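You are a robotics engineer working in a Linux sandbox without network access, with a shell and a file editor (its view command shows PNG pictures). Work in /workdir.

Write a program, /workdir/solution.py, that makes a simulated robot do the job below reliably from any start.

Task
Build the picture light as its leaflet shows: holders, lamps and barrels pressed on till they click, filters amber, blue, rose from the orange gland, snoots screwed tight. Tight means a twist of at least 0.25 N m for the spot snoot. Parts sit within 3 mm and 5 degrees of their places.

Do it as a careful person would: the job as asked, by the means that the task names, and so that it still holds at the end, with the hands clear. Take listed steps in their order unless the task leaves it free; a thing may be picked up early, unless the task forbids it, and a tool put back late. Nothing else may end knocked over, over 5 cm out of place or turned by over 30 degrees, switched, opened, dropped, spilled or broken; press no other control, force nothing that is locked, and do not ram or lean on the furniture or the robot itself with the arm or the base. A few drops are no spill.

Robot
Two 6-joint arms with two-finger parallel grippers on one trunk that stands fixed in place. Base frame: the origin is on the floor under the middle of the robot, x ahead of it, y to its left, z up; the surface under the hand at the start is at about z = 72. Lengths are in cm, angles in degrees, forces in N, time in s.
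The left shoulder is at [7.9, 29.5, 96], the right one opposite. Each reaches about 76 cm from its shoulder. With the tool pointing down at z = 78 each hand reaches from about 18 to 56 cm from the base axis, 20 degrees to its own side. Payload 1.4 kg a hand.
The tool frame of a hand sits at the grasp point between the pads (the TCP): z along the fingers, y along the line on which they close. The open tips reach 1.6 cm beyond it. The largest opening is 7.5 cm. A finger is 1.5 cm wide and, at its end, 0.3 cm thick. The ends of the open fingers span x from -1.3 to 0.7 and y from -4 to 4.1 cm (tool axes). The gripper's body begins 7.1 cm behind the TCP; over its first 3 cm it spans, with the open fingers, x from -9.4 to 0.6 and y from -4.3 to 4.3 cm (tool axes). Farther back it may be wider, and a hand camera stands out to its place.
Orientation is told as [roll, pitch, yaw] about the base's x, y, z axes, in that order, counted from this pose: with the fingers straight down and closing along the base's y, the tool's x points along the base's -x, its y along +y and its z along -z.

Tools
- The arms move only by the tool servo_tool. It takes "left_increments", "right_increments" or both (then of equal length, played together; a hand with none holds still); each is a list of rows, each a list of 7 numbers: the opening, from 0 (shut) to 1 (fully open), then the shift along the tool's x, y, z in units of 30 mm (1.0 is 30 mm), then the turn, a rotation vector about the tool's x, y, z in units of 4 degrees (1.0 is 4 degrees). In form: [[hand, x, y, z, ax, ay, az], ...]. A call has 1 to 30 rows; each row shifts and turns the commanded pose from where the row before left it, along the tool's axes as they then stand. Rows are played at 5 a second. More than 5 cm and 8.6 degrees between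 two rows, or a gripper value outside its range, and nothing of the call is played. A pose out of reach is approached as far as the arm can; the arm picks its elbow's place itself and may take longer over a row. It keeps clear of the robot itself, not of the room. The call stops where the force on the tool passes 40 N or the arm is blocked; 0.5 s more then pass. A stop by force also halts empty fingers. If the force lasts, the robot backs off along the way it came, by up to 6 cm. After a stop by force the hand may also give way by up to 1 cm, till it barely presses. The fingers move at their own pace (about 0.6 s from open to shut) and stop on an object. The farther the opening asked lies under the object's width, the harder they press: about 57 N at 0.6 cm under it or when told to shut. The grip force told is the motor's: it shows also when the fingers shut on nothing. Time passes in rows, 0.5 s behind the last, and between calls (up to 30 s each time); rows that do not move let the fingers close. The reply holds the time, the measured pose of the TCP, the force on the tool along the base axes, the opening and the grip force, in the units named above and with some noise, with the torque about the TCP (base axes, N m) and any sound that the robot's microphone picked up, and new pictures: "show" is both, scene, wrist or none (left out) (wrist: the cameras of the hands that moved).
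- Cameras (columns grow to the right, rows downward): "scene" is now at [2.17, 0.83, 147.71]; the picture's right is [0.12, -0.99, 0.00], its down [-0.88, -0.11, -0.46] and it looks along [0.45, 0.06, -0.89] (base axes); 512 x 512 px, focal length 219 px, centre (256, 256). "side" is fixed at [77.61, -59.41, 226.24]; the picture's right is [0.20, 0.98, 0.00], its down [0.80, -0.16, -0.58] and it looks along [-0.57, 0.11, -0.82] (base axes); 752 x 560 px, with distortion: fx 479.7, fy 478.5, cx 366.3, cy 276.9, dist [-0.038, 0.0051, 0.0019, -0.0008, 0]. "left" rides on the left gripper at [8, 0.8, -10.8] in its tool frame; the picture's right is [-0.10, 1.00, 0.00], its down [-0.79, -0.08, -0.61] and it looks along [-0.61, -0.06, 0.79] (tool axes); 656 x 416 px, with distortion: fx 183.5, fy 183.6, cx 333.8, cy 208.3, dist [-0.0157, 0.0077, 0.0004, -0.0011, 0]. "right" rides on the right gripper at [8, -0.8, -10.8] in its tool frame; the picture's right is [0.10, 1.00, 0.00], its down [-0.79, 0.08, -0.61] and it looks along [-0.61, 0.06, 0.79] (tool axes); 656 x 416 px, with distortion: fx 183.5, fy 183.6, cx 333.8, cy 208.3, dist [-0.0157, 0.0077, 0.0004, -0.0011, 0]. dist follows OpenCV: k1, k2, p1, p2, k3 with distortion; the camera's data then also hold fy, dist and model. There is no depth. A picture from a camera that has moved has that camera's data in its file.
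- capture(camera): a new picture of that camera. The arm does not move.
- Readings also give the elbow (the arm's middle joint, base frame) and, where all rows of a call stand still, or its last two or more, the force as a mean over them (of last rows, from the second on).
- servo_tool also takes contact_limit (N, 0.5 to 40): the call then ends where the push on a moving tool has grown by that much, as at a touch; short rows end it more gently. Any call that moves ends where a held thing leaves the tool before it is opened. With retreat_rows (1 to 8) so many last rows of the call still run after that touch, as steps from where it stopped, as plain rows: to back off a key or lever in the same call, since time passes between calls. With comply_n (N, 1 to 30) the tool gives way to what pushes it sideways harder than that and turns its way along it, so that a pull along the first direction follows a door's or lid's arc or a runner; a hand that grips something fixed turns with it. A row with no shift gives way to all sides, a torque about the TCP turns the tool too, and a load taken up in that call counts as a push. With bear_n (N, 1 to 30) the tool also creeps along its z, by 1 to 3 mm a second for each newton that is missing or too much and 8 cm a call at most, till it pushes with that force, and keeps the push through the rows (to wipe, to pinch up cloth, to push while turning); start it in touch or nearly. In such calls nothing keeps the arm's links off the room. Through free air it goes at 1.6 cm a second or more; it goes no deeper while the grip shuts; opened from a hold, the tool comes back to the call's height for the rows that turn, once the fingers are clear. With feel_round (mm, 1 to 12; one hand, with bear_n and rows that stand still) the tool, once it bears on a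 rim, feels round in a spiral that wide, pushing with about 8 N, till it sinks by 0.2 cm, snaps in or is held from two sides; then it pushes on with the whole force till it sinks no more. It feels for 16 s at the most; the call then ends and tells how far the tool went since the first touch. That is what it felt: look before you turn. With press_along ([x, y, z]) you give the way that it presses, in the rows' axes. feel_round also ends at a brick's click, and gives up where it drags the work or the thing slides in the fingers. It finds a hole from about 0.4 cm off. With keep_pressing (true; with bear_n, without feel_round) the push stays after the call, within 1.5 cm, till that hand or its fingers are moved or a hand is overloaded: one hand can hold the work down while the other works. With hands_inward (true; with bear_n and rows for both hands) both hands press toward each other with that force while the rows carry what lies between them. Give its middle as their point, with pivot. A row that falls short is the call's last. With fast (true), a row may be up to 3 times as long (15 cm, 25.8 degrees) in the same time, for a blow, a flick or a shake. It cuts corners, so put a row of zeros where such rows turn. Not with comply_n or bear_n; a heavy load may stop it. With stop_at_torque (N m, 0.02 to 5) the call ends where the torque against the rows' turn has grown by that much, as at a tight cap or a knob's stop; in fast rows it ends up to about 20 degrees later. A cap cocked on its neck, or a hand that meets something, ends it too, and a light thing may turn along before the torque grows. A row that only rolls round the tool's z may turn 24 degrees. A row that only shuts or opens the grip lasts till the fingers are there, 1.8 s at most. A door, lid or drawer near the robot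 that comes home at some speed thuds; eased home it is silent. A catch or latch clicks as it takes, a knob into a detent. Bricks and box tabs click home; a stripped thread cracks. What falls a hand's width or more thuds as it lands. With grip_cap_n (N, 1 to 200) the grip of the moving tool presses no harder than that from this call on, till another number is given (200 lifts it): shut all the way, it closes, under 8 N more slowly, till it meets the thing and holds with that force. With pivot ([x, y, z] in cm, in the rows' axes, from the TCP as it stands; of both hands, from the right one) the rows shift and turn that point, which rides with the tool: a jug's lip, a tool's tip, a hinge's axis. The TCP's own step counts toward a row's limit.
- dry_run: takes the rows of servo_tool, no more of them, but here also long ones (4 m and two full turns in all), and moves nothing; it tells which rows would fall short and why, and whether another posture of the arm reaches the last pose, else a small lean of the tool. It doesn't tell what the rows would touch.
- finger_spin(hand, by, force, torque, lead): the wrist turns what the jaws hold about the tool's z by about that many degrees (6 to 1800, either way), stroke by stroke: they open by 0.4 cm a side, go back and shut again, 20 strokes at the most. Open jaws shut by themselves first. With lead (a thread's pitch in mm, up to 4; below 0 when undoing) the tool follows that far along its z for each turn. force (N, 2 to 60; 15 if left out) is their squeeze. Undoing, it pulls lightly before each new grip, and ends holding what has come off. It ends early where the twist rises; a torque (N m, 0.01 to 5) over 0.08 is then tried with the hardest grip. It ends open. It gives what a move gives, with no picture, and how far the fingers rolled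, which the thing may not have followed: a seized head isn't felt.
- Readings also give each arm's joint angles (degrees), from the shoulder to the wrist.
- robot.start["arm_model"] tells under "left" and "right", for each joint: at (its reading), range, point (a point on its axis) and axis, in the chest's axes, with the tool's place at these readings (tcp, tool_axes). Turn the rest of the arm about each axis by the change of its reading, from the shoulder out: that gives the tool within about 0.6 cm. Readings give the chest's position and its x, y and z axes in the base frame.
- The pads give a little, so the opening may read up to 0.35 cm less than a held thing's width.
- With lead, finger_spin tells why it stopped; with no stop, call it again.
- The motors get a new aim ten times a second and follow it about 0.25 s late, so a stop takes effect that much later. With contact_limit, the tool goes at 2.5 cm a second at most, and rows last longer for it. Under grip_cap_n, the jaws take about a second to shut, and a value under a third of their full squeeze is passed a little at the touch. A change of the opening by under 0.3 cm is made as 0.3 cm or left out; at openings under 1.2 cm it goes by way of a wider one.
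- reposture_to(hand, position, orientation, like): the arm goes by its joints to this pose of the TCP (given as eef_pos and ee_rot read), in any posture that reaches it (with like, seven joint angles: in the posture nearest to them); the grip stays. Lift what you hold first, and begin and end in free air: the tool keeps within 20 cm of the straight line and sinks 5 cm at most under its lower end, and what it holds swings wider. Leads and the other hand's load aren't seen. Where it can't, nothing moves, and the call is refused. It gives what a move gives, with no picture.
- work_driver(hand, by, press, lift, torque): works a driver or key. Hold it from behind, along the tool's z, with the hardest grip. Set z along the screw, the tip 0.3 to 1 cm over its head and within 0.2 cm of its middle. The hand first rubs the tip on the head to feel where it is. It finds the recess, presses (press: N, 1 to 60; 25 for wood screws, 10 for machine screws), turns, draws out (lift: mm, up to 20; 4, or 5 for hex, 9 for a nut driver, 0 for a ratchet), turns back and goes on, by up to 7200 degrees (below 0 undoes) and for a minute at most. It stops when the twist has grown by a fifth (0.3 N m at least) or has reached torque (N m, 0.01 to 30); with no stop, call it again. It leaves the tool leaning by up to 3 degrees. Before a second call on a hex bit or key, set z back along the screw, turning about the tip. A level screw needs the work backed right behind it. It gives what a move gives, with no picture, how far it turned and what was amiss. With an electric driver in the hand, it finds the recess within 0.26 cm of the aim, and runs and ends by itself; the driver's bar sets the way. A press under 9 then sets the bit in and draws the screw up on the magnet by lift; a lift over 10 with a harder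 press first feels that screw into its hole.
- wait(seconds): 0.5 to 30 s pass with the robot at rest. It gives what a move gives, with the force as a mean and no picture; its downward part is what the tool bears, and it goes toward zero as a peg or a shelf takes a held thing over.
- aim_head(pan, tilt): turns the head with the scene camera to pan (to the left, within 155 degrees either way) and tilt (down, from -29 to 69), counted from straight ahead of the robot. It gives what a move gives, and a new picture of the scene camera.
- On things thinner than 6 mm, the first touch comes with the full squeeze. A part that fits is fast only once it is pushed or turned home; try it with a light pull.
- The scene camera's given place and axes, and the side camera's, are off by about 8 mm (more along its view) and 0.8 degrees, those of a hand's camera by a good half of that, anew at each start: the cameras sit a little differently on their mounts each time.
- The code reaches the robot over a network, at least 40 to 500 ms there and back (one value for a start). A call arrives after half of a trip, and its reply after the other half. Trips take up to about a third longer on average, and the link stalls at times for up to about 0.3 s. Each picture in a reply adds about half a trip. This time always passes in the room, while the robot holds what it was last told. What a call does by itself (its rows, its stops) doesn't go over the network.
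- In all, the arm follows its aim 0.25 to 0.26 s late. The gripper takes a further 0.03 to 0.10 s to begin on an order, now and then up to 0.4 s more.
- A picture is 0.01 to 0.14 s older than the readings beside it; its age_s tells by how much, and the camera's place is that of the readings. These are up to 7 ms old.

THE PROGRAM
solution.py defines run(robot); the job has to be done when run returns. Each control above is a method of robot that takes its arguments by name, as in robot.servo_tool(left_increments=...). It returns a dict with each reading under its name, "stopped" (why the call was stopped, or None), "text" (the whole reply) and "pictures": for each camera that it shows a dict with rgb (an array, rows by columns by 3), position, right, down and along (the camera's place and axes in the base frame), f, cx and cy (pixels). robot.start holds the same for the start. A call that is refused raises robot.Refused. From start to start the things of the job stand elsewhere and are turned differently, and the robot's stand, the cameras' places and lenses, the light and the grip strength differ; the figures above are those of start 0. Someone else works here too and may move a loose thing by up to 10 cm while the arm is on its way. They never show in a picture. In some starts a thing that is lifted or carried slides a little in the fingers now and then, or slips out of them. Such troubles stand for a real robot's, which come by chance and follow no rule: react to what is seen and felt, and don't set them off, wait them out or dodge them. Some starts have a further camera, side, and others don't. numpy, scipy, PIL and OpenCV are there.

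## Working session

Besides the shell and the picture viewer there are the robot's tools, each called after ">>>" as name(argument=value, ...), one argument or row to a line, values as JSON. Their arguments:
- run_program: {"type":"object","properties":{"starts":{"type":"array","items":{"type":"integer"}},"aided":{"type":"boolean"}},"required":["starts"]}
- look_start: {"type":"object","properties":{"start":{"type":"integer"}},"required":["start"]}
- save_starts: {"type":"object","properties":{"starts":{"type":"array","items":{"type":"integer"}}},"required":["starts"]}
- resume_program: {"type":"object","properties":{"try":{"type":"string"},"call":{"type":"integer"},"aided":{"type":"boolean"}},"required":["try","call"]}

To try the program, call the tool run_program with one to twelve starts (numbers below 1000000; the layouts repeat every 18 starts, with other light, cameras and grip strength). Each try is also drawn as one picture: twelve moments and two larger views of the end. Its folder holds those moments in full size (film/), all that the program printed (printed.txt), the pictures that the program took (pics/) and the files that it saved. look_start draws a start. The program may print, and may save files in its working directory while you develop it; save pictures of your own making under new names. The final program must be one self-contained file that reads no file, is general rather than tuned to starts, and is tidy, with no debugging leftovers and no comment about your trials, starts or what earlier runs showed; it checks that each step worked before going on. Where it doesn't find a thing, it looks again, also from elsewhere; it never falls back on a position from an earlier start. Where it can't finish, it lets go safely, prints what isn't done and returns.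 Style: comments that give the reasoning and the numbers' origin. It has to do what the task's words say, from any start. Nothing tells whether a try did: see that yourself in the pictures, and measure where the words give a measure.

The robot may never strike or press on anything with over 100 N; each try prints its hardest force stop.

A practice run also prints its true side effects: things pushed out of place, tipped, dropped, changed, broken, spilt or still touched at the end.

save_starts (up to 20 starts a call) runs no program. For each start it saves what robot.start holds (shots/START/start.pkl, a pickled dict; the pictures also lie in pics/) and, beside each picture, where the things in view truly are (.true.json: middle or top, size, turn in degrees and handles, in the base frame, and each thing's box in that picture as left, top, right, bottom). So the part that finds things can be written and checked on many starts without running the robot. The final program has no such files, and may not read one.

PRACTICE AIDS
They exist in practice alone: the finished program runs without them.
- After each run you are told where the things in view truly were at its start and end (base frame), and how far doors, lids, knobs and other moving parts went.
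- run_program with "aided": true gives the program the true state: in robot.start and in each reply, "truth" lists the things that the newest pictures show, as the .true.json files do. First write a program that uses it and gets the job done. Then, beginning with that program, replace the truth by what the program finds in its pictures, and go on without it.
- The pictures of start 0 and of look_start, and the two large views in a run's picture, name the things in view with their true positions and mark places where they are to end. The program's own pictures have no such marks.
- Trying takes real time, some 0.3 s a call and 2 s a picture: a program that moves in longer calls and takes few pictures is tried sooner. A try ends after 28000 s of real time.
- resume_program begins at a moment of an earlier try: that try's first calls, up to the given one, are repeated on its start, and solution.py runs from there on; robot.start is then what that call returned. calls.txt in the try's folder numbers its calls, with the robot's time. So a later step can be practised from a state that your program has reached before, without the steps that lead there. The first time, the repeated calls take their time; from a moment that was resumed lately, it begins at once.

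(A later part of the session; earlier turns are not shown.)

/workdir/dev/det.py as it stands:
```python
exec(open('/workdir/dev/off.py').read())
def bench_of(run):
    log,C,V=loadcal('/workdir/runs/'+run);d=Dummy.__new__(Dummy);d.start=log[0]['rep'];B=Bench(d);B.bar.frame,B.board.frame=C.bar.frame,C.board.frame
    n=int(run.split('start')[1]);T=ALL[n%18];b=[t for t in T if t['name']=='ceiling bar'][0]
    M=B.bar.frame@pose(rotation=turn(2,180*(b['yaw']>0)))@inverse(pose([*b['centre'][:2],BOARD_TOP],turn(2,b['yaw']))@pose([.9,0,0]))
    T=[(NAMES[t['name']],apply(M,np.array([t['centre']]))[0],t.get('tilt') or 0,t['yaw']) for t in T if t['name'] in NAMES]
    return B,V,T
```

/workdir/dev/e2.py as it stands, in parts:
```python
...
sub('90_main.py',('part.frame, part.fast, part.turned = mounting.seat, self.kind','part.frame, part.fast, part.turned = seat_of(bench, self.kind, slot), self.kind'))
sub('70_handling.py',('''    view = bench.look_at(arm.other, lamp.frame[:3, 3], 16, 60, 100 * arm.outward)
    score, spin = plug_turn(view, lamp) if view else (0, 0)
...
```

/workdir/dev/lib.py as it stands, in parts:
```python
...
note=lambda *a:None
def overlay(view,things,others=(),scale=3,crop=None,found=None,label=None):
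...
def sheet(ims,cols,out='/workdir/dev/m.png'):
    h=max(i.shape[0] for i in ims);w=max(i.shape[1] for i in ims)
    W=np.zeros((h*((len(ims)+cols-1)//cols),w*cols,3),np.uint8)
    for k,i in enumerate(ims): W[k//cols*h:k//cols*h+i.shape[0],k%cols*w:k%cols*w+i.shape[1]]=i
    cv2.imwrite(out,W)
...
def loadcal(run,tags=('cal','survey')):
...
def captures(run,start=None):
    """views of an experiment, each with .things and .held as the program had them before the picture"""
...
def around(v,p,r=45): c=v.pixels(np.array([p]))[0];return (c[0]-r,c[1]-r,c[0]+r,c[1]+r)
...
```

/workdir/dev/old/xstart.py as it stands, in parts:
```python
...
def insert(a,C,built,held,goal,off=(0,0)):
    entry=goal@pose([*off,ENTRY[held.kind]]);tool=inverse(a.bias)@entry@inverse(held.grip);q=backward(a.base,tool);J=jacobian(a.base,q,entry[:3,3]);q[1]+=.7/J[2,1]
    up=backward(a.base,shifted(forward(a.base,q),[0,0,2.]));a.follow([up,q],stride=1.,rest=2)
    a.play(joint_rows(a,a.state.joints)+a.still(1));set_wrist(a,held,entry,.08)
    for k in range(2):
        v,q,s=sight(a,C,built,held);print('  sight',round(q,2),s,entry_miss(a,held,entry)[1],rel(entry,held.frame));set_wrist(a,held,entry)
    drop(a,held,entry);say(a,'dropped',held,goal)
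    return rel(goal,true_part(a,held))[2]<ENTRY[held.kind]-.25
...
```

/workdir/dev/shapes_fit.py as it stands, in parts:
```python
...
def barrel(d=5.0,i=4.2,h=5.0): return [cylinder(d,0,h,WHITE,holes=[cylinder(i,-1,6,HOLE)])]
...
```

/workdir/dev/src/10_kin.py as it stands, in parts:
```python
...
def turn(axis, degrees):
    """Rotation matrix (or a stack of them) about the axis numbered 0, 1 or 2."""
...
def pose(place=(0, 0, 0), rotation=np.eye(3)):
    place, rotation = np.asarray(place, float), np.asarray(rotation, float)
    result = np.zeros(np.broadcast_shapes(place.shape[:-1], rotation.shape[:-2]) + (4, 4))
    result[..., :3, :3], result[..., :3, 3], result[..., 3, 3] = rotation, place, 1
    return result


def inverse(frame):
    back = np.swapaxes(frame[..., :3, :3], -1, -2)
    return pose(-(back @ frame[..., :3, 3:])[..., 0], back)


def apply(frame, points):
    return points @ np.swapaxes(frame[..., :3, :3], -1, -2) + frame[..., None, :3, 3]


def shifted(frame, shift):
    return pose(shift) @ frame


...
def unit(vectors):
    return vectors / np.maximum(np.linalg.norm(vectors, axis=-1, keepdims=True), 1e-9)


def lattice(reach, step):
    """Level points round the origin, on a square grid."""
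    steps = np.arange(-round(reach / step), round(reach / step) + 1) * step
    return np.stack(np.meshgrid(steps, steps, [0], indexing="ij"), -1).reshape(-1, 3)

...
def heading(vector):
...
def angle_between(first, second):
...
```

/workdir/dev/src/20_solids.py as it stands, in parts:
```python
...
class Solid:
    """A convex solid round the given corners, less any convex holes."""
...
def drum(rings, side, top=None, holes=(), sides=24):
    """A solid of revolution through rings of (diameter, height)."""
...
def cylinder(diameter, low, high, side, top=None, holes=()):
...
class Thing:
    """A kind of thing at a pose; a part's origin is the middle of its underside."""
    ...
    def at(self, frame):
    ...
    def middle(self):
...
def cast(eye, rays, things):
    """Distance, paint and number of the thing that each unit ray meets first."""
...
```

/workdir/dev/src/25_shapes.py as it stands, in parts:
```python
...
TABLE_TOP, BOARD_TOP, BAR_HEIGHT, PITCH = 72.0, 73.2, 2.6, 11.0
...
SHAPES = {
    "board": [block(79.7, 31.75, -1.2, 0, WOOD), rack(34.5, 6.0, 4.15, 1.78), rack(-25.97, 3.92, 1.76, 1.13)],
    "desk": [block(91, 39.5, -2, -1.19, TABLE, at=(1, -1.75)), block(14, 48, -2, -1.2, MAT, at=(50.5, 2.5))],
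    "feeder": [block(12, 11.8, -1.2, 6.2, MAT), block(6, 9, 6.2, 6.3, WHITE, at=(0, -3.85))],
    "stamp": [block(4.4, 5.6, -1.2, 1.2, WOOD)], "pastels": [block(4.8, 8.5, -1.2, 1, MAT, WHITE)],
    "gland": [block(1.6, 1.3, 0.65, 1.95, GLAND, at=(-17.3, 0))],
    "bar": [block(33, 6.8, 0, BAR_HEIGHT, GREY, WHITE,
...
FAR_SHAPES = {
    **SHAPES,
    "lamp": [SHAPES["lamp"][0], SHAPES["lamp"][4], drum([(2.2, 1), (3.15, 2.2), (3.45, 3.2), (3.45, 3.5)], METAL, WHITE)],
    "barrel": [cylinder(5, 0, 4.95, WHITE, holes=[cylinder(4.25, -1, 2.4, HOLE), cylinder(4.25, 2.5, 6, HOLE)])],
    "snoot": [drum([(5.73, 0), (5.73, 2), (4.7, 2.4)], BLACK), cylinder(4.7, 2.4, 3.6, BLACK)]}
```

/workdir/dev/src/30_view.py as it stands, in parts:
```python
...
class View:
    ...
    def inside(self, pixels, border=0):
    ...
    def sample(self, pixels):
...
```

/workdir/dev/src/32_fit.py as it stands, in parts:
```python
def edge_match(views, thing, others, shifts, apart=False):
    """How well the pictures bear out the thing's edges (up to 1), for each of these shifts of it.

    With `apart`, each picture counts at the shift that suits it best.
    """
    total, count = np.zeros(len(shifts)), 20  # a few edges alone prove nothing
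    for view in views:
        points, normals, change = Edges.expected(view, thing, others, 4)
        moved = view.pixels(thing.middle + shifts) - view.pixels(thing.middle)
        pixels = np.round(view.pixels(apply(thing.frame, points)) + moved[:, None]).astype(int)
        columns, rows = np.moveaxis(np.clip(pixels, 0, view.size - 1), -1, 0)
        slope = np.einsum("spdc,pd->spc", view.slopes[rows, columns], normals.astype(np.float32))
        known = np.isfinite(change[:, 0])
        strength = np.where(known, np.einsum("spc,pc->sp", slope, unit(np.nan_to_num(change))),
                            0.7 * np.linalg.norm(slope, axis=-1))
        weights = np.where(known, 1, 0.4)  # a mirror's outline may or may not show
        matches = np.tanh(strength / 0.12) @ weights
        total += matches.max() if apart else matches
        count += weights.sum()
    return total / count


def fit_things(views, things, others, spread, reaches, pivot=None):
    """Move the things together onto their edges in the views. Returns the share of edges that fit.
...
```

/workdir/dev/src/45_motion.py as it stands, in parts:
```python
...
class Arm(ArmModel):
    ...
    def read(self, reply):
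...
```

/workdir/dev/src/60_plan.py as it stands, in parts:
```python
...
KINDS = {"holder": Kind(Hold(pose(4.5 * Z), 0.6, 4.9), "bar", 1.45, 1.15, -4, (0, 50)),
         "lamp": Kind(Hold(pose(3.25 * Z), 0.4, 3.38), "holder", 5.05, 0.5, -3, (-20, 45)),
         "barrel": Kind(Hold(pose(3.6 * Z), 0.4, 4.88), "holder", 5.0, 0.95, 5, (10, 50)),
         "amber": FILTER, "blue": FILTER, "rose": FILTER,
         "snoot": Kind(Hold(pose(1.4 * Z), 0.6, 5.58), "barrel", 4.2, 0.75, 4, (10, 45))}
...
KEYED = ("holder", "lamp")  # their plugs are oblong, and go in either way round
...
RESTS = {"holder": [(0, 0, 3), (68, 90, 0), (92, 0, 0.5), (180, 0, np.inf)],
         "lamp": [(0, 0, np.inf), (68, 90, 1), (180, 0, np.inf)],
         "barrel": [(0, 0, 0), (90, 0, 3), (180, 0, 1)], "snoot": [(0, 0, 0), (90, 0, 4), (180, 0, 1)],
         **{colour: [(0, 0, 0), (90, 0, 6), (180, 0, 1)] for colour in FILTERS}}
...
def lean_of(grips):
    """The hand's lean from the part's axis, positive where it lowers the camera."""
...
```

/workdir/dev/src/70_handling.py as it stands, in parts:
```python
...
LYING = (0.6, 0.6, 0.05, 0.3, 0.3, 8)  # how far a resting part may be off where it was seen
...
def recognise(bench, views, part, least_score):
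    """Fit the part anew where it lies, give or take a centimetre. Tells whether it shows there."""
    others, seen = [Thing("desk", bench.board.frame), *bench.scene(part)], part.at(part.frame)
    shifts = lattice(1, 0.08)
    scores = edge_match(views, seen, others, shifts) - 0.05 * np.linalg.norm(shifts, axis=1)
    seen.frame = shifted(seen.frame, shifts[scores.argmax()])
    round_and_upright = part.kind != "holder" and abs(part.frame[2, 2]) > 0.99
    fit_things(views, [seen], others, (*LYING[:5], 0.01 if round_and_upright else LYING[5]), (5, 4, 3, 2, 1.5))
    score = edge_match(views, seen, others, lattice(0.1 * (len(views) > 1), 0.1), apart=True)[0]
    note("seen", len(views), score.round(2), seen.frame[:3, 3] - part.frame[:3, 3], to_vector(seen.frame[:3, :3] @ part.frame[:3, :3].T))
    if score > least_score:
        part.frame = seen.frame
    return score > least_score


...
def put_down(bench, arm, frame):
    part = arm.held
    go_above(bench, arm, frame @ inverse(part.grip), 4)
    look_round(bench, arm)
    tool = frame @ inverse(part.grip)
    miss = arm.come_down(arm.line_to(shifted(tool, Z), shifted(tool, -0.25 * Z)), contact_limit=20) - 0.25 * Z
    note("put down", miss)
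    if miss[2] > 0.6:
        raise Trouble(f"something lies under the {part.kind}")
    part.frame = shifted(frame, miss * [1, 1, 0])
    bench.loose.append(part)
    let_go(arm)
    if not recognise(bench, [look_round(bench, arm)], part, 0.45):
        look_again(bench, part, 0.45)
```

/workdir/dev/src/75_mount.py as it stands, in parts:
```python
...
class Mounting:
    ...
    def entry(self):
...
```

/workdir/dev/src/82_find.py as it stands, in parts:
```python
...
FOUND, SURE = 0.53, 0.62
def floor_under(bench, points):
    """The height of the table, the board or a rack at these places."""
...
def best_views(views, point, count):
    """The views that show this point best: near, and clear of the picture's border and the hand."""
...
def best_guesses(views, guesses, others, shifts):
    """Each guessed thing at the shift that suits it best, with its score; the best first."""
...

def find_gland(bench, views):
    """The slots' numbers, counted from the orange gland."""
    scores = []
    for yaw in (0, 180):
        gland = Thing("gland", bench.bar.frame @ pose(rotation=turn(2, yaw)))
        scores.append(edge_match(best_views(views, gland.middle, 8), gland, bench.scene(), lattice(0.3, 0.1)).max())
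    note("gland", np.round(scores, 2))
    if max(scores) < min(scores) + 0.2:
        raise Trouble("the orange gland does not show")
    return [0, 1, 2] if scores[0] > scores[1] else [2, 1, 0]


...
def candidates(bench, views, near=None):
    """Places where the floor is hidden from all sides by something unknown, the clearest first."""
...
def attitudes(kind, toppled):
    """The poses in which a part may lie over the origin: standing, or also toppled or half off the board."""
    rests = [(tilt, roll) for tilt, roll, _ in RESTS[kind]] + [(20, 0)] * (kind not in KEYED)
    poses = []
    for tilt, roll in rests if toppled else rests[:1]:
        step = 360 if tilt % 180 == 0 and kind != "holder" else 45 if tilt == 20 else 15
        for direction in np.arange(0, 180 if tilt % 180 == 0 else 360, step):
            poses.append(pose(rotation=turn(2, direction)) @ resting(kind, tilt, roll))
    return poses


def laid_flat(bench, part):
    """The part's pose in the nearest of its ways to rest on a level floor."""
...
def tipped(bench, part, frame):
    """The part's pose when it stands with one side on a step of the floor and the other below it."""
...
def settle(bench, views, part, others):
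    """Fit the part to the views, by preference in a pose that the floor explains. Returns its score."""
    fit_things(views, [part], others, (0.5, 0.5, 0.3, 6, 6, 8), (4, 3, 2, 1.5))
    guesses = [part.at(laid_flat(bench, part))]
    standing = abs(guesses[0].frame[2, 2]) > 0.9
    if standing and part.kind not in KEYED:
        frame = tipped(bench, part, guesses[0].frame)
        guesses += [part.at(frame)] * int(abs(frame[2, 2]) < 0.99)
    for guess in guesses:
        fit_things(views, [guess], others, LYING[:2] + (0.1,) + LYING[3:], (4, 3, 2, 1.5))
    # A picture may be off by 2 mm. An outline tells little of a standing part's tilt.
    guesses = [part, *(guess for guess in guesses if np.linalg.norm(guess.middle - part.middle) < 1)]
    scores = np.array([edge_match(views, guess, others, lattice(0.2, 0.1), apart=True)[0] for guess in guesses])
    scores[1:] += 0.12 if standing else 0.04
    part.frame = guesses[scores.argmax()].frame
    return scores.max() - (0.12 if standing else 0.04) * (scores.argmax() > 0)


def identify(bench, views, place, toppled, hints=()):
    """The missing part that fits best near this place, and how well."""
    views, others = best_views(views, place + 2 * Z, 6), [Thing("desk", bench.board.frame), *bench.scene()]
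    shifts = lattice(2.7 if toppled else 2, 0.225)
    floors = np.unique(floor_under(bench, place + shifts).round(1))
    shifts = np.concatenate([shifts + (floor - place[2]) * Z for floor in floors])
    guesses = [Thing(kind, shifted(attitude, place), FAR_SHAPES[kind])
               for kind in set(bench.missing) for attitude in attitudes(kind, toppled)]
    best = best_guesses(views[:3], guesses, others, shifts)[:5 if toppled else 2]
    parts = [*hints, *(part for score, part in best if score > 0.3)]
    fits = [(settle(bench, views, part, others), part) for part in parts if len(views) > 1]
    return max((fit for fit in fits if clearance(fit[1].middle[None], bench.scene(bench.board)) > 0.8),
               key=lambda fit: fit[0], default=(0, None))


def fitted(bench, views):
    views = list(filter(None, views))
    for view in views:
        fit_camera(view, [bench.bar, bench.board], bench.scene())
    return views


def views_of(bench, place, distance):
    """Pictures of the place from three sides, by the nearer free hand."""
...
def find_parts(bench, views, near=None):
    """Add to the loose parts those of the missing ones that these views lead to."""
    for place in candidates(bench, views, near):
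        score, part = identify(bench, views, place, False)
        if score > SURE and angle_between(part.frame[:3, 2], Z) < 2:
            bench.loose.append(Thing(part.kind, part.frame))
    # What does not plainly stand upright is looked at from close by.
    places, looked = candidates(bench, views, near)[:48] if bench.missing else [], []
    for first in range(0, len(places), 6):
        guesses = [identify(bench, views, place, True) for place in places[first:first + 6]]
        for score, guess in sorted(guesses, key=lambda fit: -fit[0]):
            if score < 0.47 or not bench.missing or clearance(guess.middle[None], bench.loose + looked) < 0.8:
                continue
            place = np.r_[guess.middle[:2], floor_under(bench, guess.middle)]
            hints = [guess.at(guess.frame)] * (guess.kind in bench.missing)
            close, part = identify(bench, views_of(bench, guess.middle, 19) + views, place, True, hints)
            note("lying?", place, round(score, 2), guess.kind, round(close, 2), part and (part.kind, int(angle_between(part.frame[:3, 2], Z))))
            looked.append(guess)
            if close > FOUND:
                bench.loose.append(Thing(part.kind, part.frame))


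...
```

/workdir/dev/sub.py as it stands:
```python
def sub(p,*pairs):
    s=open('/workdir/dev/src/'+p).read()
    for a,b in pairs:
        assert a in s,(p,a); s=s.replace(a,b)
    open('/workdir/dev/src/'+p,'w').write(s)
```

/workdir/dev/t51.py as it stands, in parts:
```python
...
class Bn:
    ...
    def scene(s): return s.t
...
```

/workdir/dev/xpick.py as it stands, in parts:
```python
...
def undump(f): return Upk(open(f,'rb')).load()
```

View /workdir/dev/m.png

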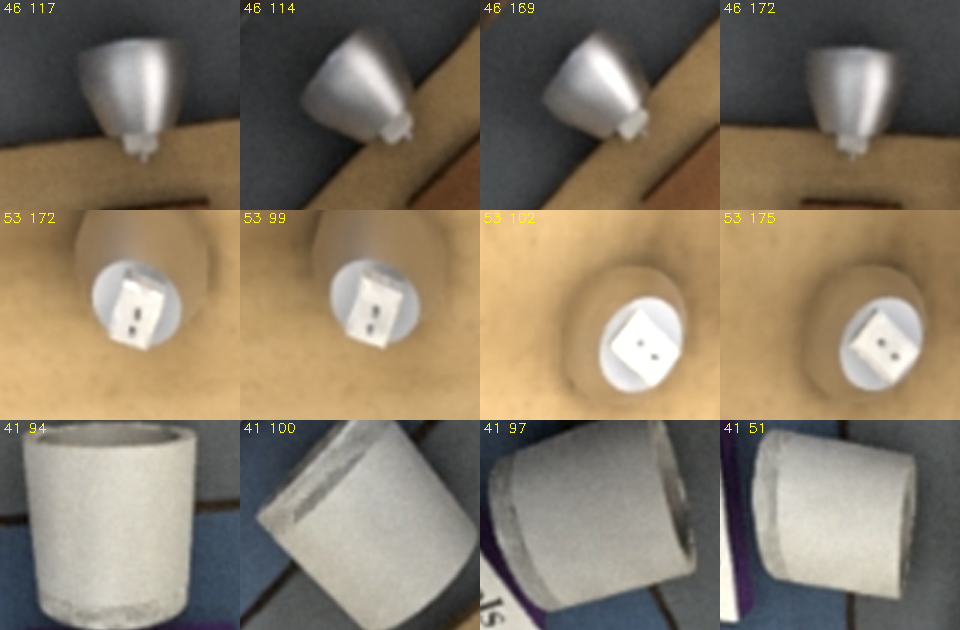

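```bash
cd /workdir; cat > /tmp/e1.py <<'E'
import sys;sys.path.insert(0,'/workdir/dev')
from sub import sub
sub('25_shapes.py',
('''    "gland": [''','''    "leaflet": [Solid([(x, y + back, z) for x in (-21.25, 21.25) for y, z in ((0, -1.1), (16, 25.3)) for back in (0, 0.1)], WHITE)],
    "gland": ['''),
('''cylinder(4.7, 2.4, 3.6, BLACK)]}
''','''cylinder(4.7, 2.4, 3.6, BLACK)]}
# A lamp that lies on its face mirrors the board all round.
FACE_DOWN = [SHAPES["lamp"][0], cylinder(2.2, 0.99, 1, GREY), drum([(2.2, 1), (3.15, 2.2), (3.45, 3.2), (3.45, 3.5)], WOOD)]


def as_seen(kind, frame, shapes=SHAPES):
    return Thing(kind, frame, FACE_DOWN if kind == "lamp" and frame[2, 2] < -0.9 else shapes[kind])
'''))
sub('32_fit.py',
('''        moved = view.pixels(thing.middle + shifts) - view.pixels(thing.middle)
        pixels = np.round(view.pixels(apply(thing.frame, points)) + moved[:, None]).astype(int)
''','''        points = apply(thing.frame, points)
        anchors = thing.middle[None] if thing.kind in KINDS else points  # a small thing shifts as a whole in the picture
        pixels = np.round(view.pixels(points) + view.pixels(anchors + shifts[:, None]) - view.pixels(anchors)).astype(int)
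'''))
sub('70_handling.py',
('''*bench.scene(part)], part.at(part.frame)''','''*bench.scene(part)], as_seen(part.kind, part.frame)'''),
('''    part.frame = shifted(frame, miss * [1, 1, 0])
''','''    part.frame = shifted(frame, miss * [1, 1, 0])
    part.frame = laid_flat(bench, part)
'''))
sub('82_find.py',
('''def find_gland(''','''def find_leaflets(bench, views):
    """The two leaning leaflets as obstacles: each with all that is behind it, and 8 mm to spare."""
    wedge = [Solid([(x, y, z) for x in (-23.5, 23.5) for y, z in ((-0.9, -1.2), (15.6, 26.2), (30, 26.2), (30, -1.2))], UNKNOWN)]
    obstacles, others = [], [Thing("desk", bench.board.frame), *bench.scene()]
    for x in (-21.75, 22.75):
        guesses = [Thing("leaflet", bench.board.frame @ pose([x, 22, 0], turn(2, yaw))) for yaw in np.arange(-6, 6.1, 1)]
        near = best_views(views, guesses[0].frame[:3, 3], 4)
        shifts = np.array([[along, back, 0] for along in np.arange(-3, 3.1, 0.5) for back in np.arange(-5, 5.1, 0.15)])
        score, leaflet = best_guesses(near, guesses, others, shifts @ bench.board.frame[:3, :3].T)[0]
        note("leaflet", round(score, 2), (inverse(bench.board.frame) @ leaflet.frame)[:2, 3], round(heading((inverse(bench.board.frame) @ leaflet.frame)[:3, 0])))
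        obstacles.append(Thing("leaflet", leaflet.frame if score > 0.3 else bench.board.frame @ pose([x, 18, 0]), wedge))
    return obstacles


def find_gland('''),
('''    rests = [(tilt, roll) for tilt, roll, _ in RESTS[kind]] + [(20, 0)] * (kind not in KEYED)
''','''    rests = [(tilt, roll) for tilt, roll, _ in RESTS[kind]] + {"holder": [], "lamp": [(45, 90), (97, 90)]}.get(kind, [(20, 0)])
'''),
('''step = 360 if tilt % 180 == 0 and kind != "holder" else 45 if tilt == 20 else 15''','''step = 360 if tilt % 180 == 0 and kind != "holder" else 45 if tilt == 20 else 15'''),
('''    guesses = [Thing(kind, shifted(attitude, place), FAR_SHAPES[kind])
''','''    guesses = [as_seen(kind, shifted(attitude, place), FAR_SHAPES)
'''),
('''def fitted(bench''','''def thread_on_top(views, barrel, others):
    """By how much the barrel's top end shows its thread, a darker band 7 mm wide, more than its bottom does."""
    outwards = turn(2, np.arange(0, 360, 10)) @ X
    # The bands' middles, each followed by plain wall next to it.
    rings = apply(barrel.frame, 2.5 * outwards + np.array([4.55, 3.8, 0.4, 1.15])[:, None, None] * Z)
    bands = [[], []]
    for view in views:
        rays, pixels = rings - view.eye, view.pixels(rings)
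        hidden = cast(view.eye, unit(rays.reshape(-1, 3)), [view.hand, *others])[0].reshape(4, -1) < np.linalg.norm(rays, axis=-1)
        shown = (np.sum(unit(rays) * (outwards @ barrel.frame[:3, :3].T), -1) < -0.45) & view.inside(pixels, 2) & ~hidden
        tones = np.log(view.sample(pixels).mean(-1).clip(0) + 15)
        for band, k in zip(bands, (0, 2)):
            band.extend((tones[k + 1] - tones[k])[shown[k] & shown[k + 1]])
    top, bottom = (np.median([0, 0, 0, *band]) for band in bands)
    return top - bottom


def add_loose(bench, views, part):
    """Note a part as found. A barrel's outline is the same either way up."""
    part = Thing(part.kind, part.frame)
    if part.kind == "barrel":
        q = thread_on_top(best_views(views, part.middle, 6), part, bench.scene())
        note("thread", round(q, 3), int(angle_between(part.frame[:3, 2], Z)))
        # A standing barrel's foot is in shade, which looks a little like the thread.
        if thread_on_top(best_views(views, part.middle, 6), part, bench.scene()) < -0.1 * part.frame[2, 2]:
            part.frame = part.frame @ pose(4.95 * Z, turn(0, 180))
    bench.loose.append(part)


def fitted(bench'''),
('''        if score > SURE and angle_between(part.frame[:3, 2], Z) < 2:
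            bench.loose.append(Thing(part.kind, part.frame))''','''        if score > SURE and angle_between(part.frame[:3, 2], Z) < 2:
            add_loose(bench, views, part)'''),
('''            close, part = identify(bench, views_of(bench, guess.middle, 19) + views, place, True, hints)''','''            more = views_of(bench, guess.middle, 19) + views
            close, part = identify(bench, more, place, True, hints)'''),
('''            if close > FOUND:
                bench.loose.append(Thing(part.kind, part.frame))''','''            if close > FOUND:
                add_loose(bench, more, part)'''))
E
python3 /tmp/e1.py; ls dev/t4*.py; cat dev/t44.py 2>/dev/null | head -40; grep -l "find_parts" dev/*.py
```

```text
dev/t40.py
dev/t41.py
dev/t42.py
dev/t43.py
dev/t44.py
dev/t45.py
dev/t46.py
dev/t47.py
dev/t48.py
dev/t49.py
exec(open('/workdir/dev/lib.py').read())
def ck(run,name):
    n,B,st=undump(f'/workdir/runs/{run}/{name}.ck');return B
B=ck(sys.argv[1],'n2');p=[p for p in B.loose if p.kind=='holder'][0];arm=B.arms[1]
print(p.middle,p.frame[:3,:3].round(2),'in board',apply(inverse(B.board.frame),p.middle[None]),[(t.kind,apply(inverse(B.board.frame),t.middle[None]).round(1)) for t in B.neighbours])
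for hold in [KINDS['holder'].hold,*SPARE_HOLDS]:
    G=grips_of('holder',hold);T=p.frame@inverse(G);ok=(np.abs(T[:,2,1])<.4)&(T[:,2,2]<-.45);T=T[ok];G=G[ok]
    poses=np.stack([shifted(T,u*Z) for u in(0,1.5,7)],1);J=backward(arm.base,poses);reach=joint_room(J).min(1);k=reach>0
    print('hold',hold.width,len(T),'reachable',k.sum())
    for t,g,ps,r in list(zip(T[k],G[k],poses[k],reach[k]))[:14]:
        f=apply(ps,finger_points(pick_opening(hold)));b=apply(ps,BODY_POINTS)
        o=[(th.kind,round(clearance(f,[th]).min(),1),round(clearance(b,[th]).min(),1)) for th in [*B.scene(p),*B.around]]
        print(' lean',lean_of(g).round(),'tilt',angle_between(t[:3,2],-Z).round(),'slant',t[2,1].round(2),'reach',r.round(),[x for x in o if min(x[1:])<1])
dev/t30.py
```

```bash
cd /workdir; cat dev/t30.py | head -30; cat > dev/t53.py <<'E'
# offline finder test: t53.py RUN..  (uses all pictures of the run's prepare phase; no new views)
exec(open('/workdir/dev/lib.py').read())
import time
np.set_printoptions(precision=1,suppress=True,linewidth=200)
note=lambda *a:print('  ',*a)
for run in sys.argv[2:]:
    n,B,st=undump(f'/workdir/runs/{run}/found.ck');log,C,V=loadcal('/workdir/runs/'+run,('cal','survey','close'));print(run)
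    W=[v for v in V if v.entry['tag']!='close'];t0=time.time()
    if 'L' in sys.argv[1]:
        obs=find_leaflets(B,W);print('   t',round(time.time()-t0,1))
    if 'B' in sys.argv[1]:
        for p in B.loose:
            if p.kind=='barrel': print('   barrel',int(angle_between(p.frame[:3,2],Z)),round(thread_on_top(best_views(V,p.middle,6),p,B.scene(p)),3),round(thread_on_top(best_views(W,p.middle,6),p,B.scene(p)),3),p.frame[:3,2])
    if 'F' in sys.argv[1]:
        C2=fitted(B,[v for v in V if v.entry['tag']=='close'])
        for place in candidates(B,W)[:4]:
            for vs in (W,C2+W):
                s,p=identify(B,vs,place,True);print('   ',place,round(s,2),p and (p.kind,p.middle,int(angle_between(p.frame[:3,2],Z))))
            if p and s>.5:
                f=p.frame;print('     recog');recognise(B,best_views(C2+W,p.middle,1),Thing(p.kind,f),.4)
E
export OMP_NUM_THREADS=1; python3 dev/t53.py F 040_start46 040_start53 & python3 dev/t53.py LB 033_start41 033_start36 033_start38 040_start45 040_start52 040_start48 > /tmp/b.txt; wait; cat /tmp/b.txt
```

```text
exec(open('/workdir/dev/det.py').read())
if '-v' in sys.argv: note=print;sys.argv.remove('-v')
for r in sys.argv[1:]:
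    B,V,T=bench_of(r);t0=time.time();o=[]
    g=find_gland(B,V);find_neighbours(B,V);D=find_parts(B,V)
    for p in B.loose:
        k,c,t,y=min(T,key=lambda t:np.linalg.norm(t[1]-p.middle));e=np.linalg.norm(c-p.middle);dt=angle_between(p.frame[:3,2],Z)-t
        if k!=p.kind or e>.35 or abs(dt)>2 or p.score<.72 or t>5: o.append('%s%s t%d %.2f e%.1f dt%.0f'%('' if k==p.kind else 'WRONG ',p.kind,t,p.score,e,dt))
    M=[(k,t) for k,c,t,y in T if min(np.linalg.norm(c-p.middle) for p in B.loose)>1]
    print(r,g[0],'%.0fs'%(time.time()-t0),' | '.join(o),'MISSED',M,'doubt',[round(min(np.linalg.norm(c-d) for k,c,t,y in T),1) for d in D],flush=True)
    pickle.dump([[(p.kind,p.frame) for p in L] for L in(B.loose,B.neighbours)],open('/workdir/runs/'+r+'/found.pkl','wb'))
040_start46
    [ 63.5 -35.5  72. ] 0.41 ('lamp', array([ 62.3, -35.8,  73.4]), 68)
    [ 63.5 -35.5  72. ] 0.41 ('lamp', array([ 62.4, -35.8,  73.4]), 67)
    [19.6 33.3 72. ] 0.52 ('lamp', array([19.9, 33.6, 73.6]), 179)
    [19.6 33.3 72. ] 0.59 ('lamp', array([19.5, 33.6, 73.5]), 179)
     recog
   seen 1 0.44 [ 0.  0. -0.] [-0.  0.  0.]
    [23.8 -9.6 73.2] 0 None
    [23.8 -9.6 73.2] 0 None
    [ 60.4 -33.6  72. ] 0.43 ('lamp', array([ 62.3, -35.7,  73.4]), 68)
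    [ 60.4 -33.6  72. ] 0 None
040_start53
    [ 63.9 -29.3  72. ] 0.38 ('lamp', array([ 63.7, -30.5,  73.4]), 68)
    [ 63.9 -29.3  72. ] 0 None
    [ 61.8 -25.4  72. ] 0.35 ('lamp', array([ 63.8, -22.8,  73.1]), 43)
    [ 61.8 -25.4  72. ] 0 None
    [56.  31.1 73.2] 0.6 ('lamp', array([56.1, 31. , 75.1]), 0)
    [56.  31.1 73.2] 0 None
    [ 67.9 -32.3  72. ] 0 None
    [ 67.9 -32.3  72. ] 0 None
033_start41
   leaflet 0.73 [-23.3  20.2] 3
   leaflet 0.78 [20.3 22.6] 2
   t 3.3
   barrel 0 -0.246 -0.261 [0. 0. 1.]
   barrel 0 -0.25 -0.244 [0. 0. 1.]
   barrel 89 0.16 0.161 [-0.1 -1.   0. ]
033_start36
   leaflet 0.8 [-21.8  20.5] -2
   leaflet 0.79 [22.8 20.3] -2
   t 3.1
   barrel 0 -0.237 -0.237 [ 0. -0.  1.]
   barrel 0 -0.362 -0.28 [0. 0. 1.]
   barrel 0 -0.201 -0.186 [0. 0. 1.]
033_start38
   leaflet 0.79 [-20.2  20.2] 1
   leaflet 0.78 [23.2 21.1] -3
   t 2.9
   barrel 0 -0.197 -0.22 [ 0. -0.  1.]
   barrel 0 -0.22 -0.197 [ 0. -0.  1.]
   barrel 0 -0.164 -0.265 [0. 0. 1.]
040_start45
   leaflet 0.73 [-21.8  19.7] 2
   leaflet 0.76 [21.8 25.6] 1
   t 2.7
   barrel 0 -0.219 -0.219 [ 0. -0.  1.]
   barrel 0 -0.209 -0.209 [0. 0. 1.]
   barrel 0 -0.236 -0.236 [ 0. -0.  1.]
040_start52
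   leaflet 0.76 [-22.2  18.4] 2
   leaflet 0.77 [21.2 25.1] 0
   t 2.9
   barrel 0 -0.231 -0.216 [0. 0. 1.]
   barrel 0 -0.248 -0.315 [0. 0. 1.]
   barrel 0 -0.314 -0.314 [0. 0. 1.]
040_start48
   leaflet 0.72 [-21.3  20.5] -1
   leaflet 0.68 [22.2 18.5] -1
   t 3.0
   barrel 0 -0.16 -0.222 [ 0. -0.  1.]
   barrel 0 -0.128 -0.164 [0. 0. 1.]
   barrel 0 -0.215 -0.192 [0. 0. 1.]
```

```bash
cd /workdir; cat > /tmp/e1.py <<'E'
import sys;sys.path.insert(0,'/workdir/dev')
from sub import sub
sub('25_shapes.py',
('''# A lamp that lies on its face mirrors the board all round.
FACE_DOWN = [SHAPES["lamp"][0], cylinder(2.2, 0.99, 1, GREY), drum([(2.2, 1), (3.15, 2.2), (3.45, 3.2), (3.45, 3.5)], WOOD)]


def as_seen(kind, frame, shapes=SHAPES):
    return Thing(kind, frame, FACE_DOWN if kind == "lamp" and frame[2, 2] < -0.9 else shapes[kind])
''','''# A lamp that lies on its face mirrors the floor all round.
FACE_DOWN = [[SHAPES["lamp"][0], cylinder(2.2, 0.99, 1, GREY), drum([(2.2, 1), (3.15, 2.2), (3.45, 3.2), (3.45, 3.5)], floor)]
             for floor in (TABLE, WOOD)]


def as_seen(kind, frame, shapes=SHAPES):
    face_down = kind == "lamp" and frame[2, 2] < -0.9
    return Thing(kind, frame, FACE_DOWN[int(frame[2, 3] - 3.5 > BOARD_TOP - 0.6)] if face_down else shapes[kind])
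'''))
sub('82_find.py',
('''    shifts = lattice(2.7 if toppled else 2, 0.225)
    floors = np.unique(floor_under(bench, place + shifts).round(1))
    shifts = np.concatenate([shifts + (floor - place[2]) * Z for floor in floors])
    guesses = [as_seen(kind, shifted(attitude, place), FAR_SHAPES)
               for kind in set(bench.missing) for attitude in attitudes(kind, toppled)]
''','''    shifts = lattice(2.7 if toppled else 2, 0.225)
    guesses = [as_seen(kind, shifted(attitude, [*place[:2], floor]), FAR_SHAPES)
               for floor in np.unique(floor_under(bench, place + shifts).round(1))
               for kind in sorted(set(bench.missing)) for attitude in attitudes(kind, toppled)]
'''),
('''    top, bottom = (np.median([0, 0, 0, *band]) for band in bands)
''','''    top, bottom = (np.median([0, 0, 0, *band]) for band in bands)
    note("bands", round(top, 3), round(bottom, 3), [len(band) for band in bands])
'''))
E
python3 /tmp/e1.py; cat > dev/t54.py <<'E'
exec(open('/workdir/dev/lib.py').read())
np.set_printoptions(precision=1,suppress=True,linewidth=200)
note=lambda *a:print('  ',*a)
ims=[]
for run,place,lo in (('040_start46',[20.3,32.7,72],0),('040_start53',[52.9,26.8,73.2],99)):
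    n,B,st=undump(f'/workdir/runs/{run}/found.ck');log,C,V=loadcal('/workdir/runs/'+run,('cal','survey','close'))
    V=[v for v in V if v.i>=lo];fitted(B,[v for v in V if v.entry['tag']=='close']);place=np.array(place)
    print([c for c in candidates(B,V)[:5]])
    views, others = best_views(V, place + 2 * Z, 6), [Thing("desk", B.board.frame), *B.scene()]
    shifts = lattice(2.7, 0.225)
    guesses = [as_seen('lamp', shifted(attitude, [*place[:2], floor]), FAR_SHAPES) for floor in np.unique(floor_under(B, place + shifts).round(1)) for attitude in attitudes('lamp', True)]
    for s,p in best_guesses(views[:3], guesses, others, shifts)[:5]:
        a=(round(s,2),p.middle,int(angle_between(p.frame[:3,2],Z)));s=settle(B,views,p,others);print(a,round(s,2),p.middle,int(angle_between(p.frame[:3,2],Z)))
    s,p=identify(B,V,place,True);q=Thing('lamp',p.frame);recognise(B,views[:1],q,.4)
    for v in views[:4]: ims.append(overlay(v,[p],others,3,around(v,p.middle,38)))
sheet(ims,4)
E
export OMP_NUM_THREADS=1; python3 dev/t54.py & python3 dev/t53.py B 033_start41 033_start36 040_start52 040_start48 040_start46 040_start53| grep -v barrel | awk 'NR%2' > /tmp/b.txt; wait; cat /tmp/b.txt
```

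```text
[array([ 63.5, -35.5,  72. ]), array([19.6, 33.3, 72. ]), array([ 60.4, -33.6,  72. ]), array([23.8, -9.6, 73.2]), array([39.4, 25.3, 73.2])]
(np.float64(0.6), array([19.4, 33.4, 73.6]), 180) 0.76 [19.3 33.5 73.6] 179
(np.float64(0.55), array([20. , 32.8, 73.9]), 97) 0.56 [19.8 32.7 73.6] 90
(np.float64(0.52), array([20. , 32.8, 75.1]), 97) 0.58 [19.9 32.6 75. ] 97
(np.float64(0.52), array([20. , 32.8, 75.1]), 97) 0.53 [19.8 32.8 75.3] 90
(np.float64(0.52), array([20. , 32.8, 73.9]), 97) 0.56 [19.9 32.7 73.9] 85
   seen 1 0.52 [ 0.2 -0.5 -0. ] [0. 0. 0.]
[array([52.1, 27. , 73.2]), array([ 60.8, -27.4,  72. ]), array([ 63.4, -30.3,  72. ]), array([ 66.9, -32.3,  72. ]), array([45. , 28.4, 73.2])]
(np.float64(0.55), array([52. , 27.5, 74.8]), 180) 0.78 [52.  27.4 74.9] 179
(np.float64(0.34), array([52.2, 27.9, 75.1]), 97) 0.31 [52.2 27.9 75. ] 96
(np.float64(0.32), array([51.9, 26.9, 75.1]), 97) 0.22 [51.9 26.8 75.3] 88
(np.float64(0.29), array([51.8, 26.9, 75.1]), 97) 0.26 [51.7 26.9 75.1] 96
(np.float64(0.28), array([52.5, 27.7, 75.1]), 97) 0.25 [52.5 27.7 74.9] 92
   seen 1 0.64 [ 0.  0. -0.] [ 0. -0. -0.]
033_start41
   bands -0.125 0.136 [40, 26]
   bands -0.15 0.094 [22, 17]
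   bands 0.161 0.0 [32, 41]
   bands -0.151 0.086 [25, 13]
   bands -0.156 0.206 [35, 16]
   bands -0.029 0.172 [39, 27]
040_start52
   bands -0.123 0.092 [38, 32]
   bands -0.235 0.081 [28, 20]
   bands -0.287 0.027 [6, 3]
   bands -0.069 0.091 [24, 19]
   bands -0.091 0.037 [5, 3]
   bands -0.099 0.116 [51, 42]
040_start46
   bands -0.16 0.169 [43, 39]
   bands -0.146 0.111 [52, 38]
   bands -0.024 0.035 [51, 42]
   bands -0.113 0.119 [16, 14]
   bands -0.12 0.207 [36, 28]
   bands -0.018 0.071 [26, 17]
```

View /workdir/dev/m.png

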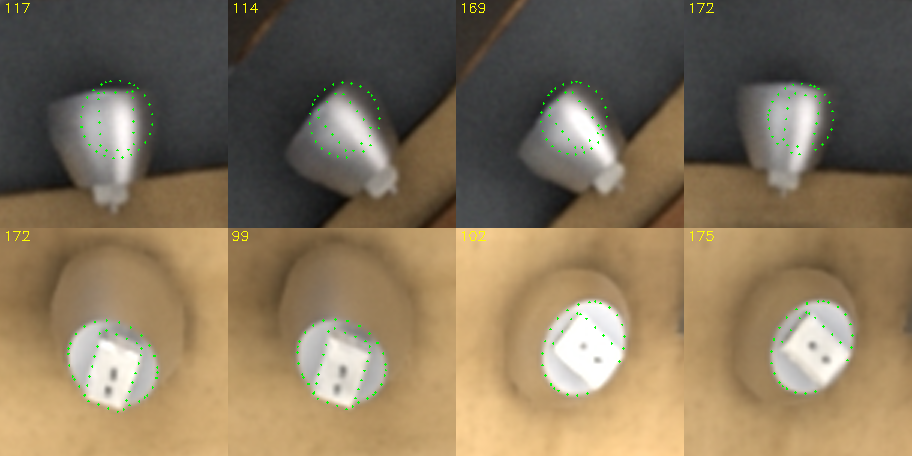

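```bash
cd /workdir; cat > /tmp/e1.py <<'E'
import sys;sys.path.insert(0,'/workdir/dev')
from sub import sub
sub('82_find.py',
('''    standing = abs(guesses[0].frame[2, 2]) > 0.9
    if standing and part.kind not in KEYED:
        frame = tipped(bench, part, guesses[0].frame)
        guesses += [part.at(frame)] * int(abs(frame[2, 2]) < 0.99)
    for guess in guesses:
        fit_things(views, [guess], others, LYING[:2] + (0.1,) + LYING[3:], (4, 3, 2, 1.5))
    # A picture may be off by 2 mm. An outline tells little of a standing part's tilt.
''','''    standing = abs(guesses[0].frame[2, 2]) > 0.9
    if (part.kind in KEYED) != standing and np.ptp(floor_under(bench, apply(guesses[0].frame, part.corners))) > 0.5:
        frame = tipped(bench, part, guesses[0].frame)
        guesses += [part.at(frame)] * int(angle_between(frame[:3, 2], guesses[0].frame[:3, 2]) > 8)
    shares = [fit_things(views, [guess], others, LYING[:2] + (0.1,) + LYING[3:], (4, 3, 2, 1.5)) for guess in guesses]
    note("shares", np.round(shares, 2))
    # A picture may be off by 2 mm. An outline tells little of a standing part's tilt, or of a lamp's.
    bonus = 0.12 if standing or part.kind == "lamp" else 0.04
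'''),
('''    scores[1:] += 0.12 if standing else 0.04
''','''    scores[1:] += bonus
'''),
('''(0.12 if standing else 0.04) * (scores''','''bonus * (scores'''))
E
python3 /tmp/e1.py; export OMP_NUM_THREADS=1; python3 dev/t54.py; cat > dev/t55.py <<'E'
exec(open('/workdir/dev/lib.py').read())
ims=[]
for run in ('040_start48','042_start58','042_start65','042_start69'):
    V=[v for v in captures(run) if v.held and v.held.kind=='barrel']
    for v in V[:1]+V[-1:]:
        ims.append(overlay(v,[],scale=2,crop=around(v,v.held.middle,58),label='%s %d lean %d'%(run[-2:],v.i,lean_of(v.held.grip))))
sheet(ims,4)
E
python3 dev/t55.py
```

```text
[array([ 63.5, -35.5,  72. ]), array([19.6, 33.3, 72. ]), array([ 60.4, -33.6,  72. ]), array([23.8, -9.6, 73.2]), array([39.4, 25.3, 73.2])]
   shares [0.5]
(np.float64(0.6), array([19.4, 33.4, 73.6]), 180) 0.76 [19.3 33.5 73.6] 179
   shares [0.3 0.2]
(np.float64(0.55), array([20. , 32.8, 73.9]), 97) 0.45 [19.7 32.7 73.4] 68
   shares [0.4 0.2]
(np.float64(0.52), array([20. , 32.8, 75.1]), 97) 0.58 [19.9 32.6 75. ] 97
   shares [0.3 0.3]
(np.float64(0.52), array([20. , 32.8, 75.1]), 97) 0.53 [19.8 32.8 75.3] 90
   shares [0.3 0.2]
(np.float64(0.52), array([20. , 32.8, 73.9]), 97) 0.56 [19.9 32.7 73.9] 85
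   shares [0.5]
   shares [0.3 0.2]
   shares [0.4 0.2]
   shares [0.3 0.3]
   shares [0.3 0.2]
   seen 1 0.52 [ 0.2 -0.5 -0. ] [0. 0. 0.]
[array([52.1, 27. , 73.2]), array([ 60.8, -27.4,  72. ]), array([ 63.4, -30.3,  72. ]), array([ 66.9, -32.3,  72. ]), array([45. , 28.4, 73.2])]
   shares [0.9]
(np.float64(0.55), array([52. , 27.5, 74.8]), 180) 0.78 [52.  27.4 74.9] 179
   shares [0.1]
(np.float64(0.34), array([52.2, 27.9, 75.1]), 97) 0.31 [52.2 27.9 75. ] 96
   shares [0.1]
(np.float64(0.32), array([51.9, 26.9, 75.1]), 97) 0.16 [52.  26.7 74.6] 68
   shares [0.1]
(np.float64(0.29), array([51.8, 26.9, 75.1]), 97) 0.18 [51.7 26.9 74.5] 67
   shares [0.1]
(np.float64(0.28), array([52.5, 27.7, 75.1]), 97) 0.25 [52.5 27.7 74.9] 92
   shares [0.9]
   shares [0.1]
   shares [0.1]
   seen 1 0.64 [ 0.  0. -0.] [ 0. -0. -0.]
```

View /workdir/dev/m.png

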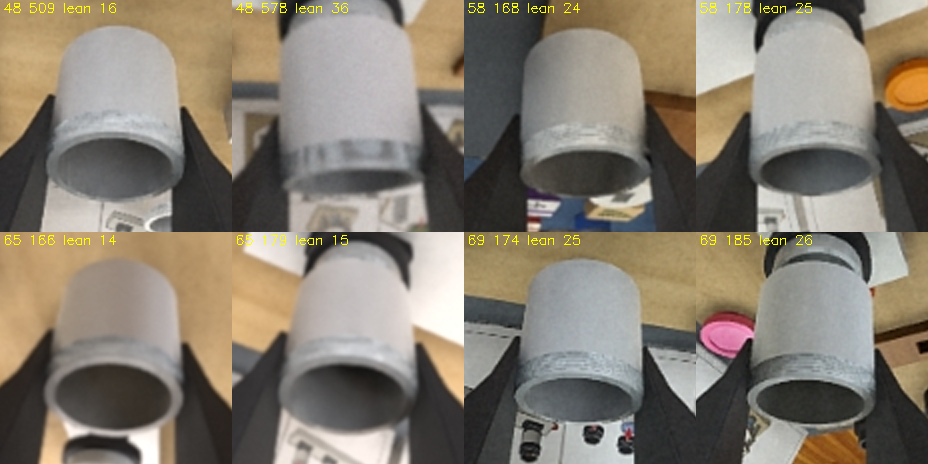

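```bash
cd /workdir; cat > dev/t56.py <<'E'
exec(open('/workdir/dev/lib.py').read())
np.set_printoptions(precision=2,suppress=True,linewidth=200)
run='040_start46';n,B,st=undump(f'/workdir/runs/{run}/found.ck');log,C,V=loadcal('/workdir/runs/'+run,('cal','survey','close'))
fitted(B,[v for v in V if v.entry['tag']=='close']);place=np.array([20.3,32.7,72])
views, others = best_views(V, place + 2 * Z, 6), [Thing("desk", B.board.frame), *B.scene()]
guesses = [as_seen('lamp', shifted(a, place), FAR_SHAPES) for a in attitudes('lamp', True) if -.5<a[2,2]<0]
s,p=best_guesses(views[:3], guesses, others, lattice(2.7,.225))[0];ims=[]
def show(l,q):
    print(l,q.middle,angle_between(q.frame[:3,2],Z).round(1),heading(q.frame[:3,2]).round(),edge_match(views,q,others,lattice(.2,.1),apart=True)[0].round(2))
    for v in views[1:3]+views[4:6]: ims.append(overlay(v,[q],others,3,around(v,p.middle,30),label=l))
show('guess',p);f=p.at(laid_flat(B,p));t=p.at(tipped(B,p,f.frame));show('tipped',t)
fit_things(views,[t],others,LYING[:2] + (0.1,) + LYING[3:],(4,3,2,1.5));show('fit',t)
sheet(ims,4)
E
OMP_NUM_THREADS=1 python3 dev/t56.py
```

```text
guess [20.02 32.83 73.91] 97.0 -30.0 0.59
tipped [20.02 32.83 73.7 ] 8.2 -31.0 0.16
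fit [19.86 32.93 73.68] 8.2 -32.0 0.15
```

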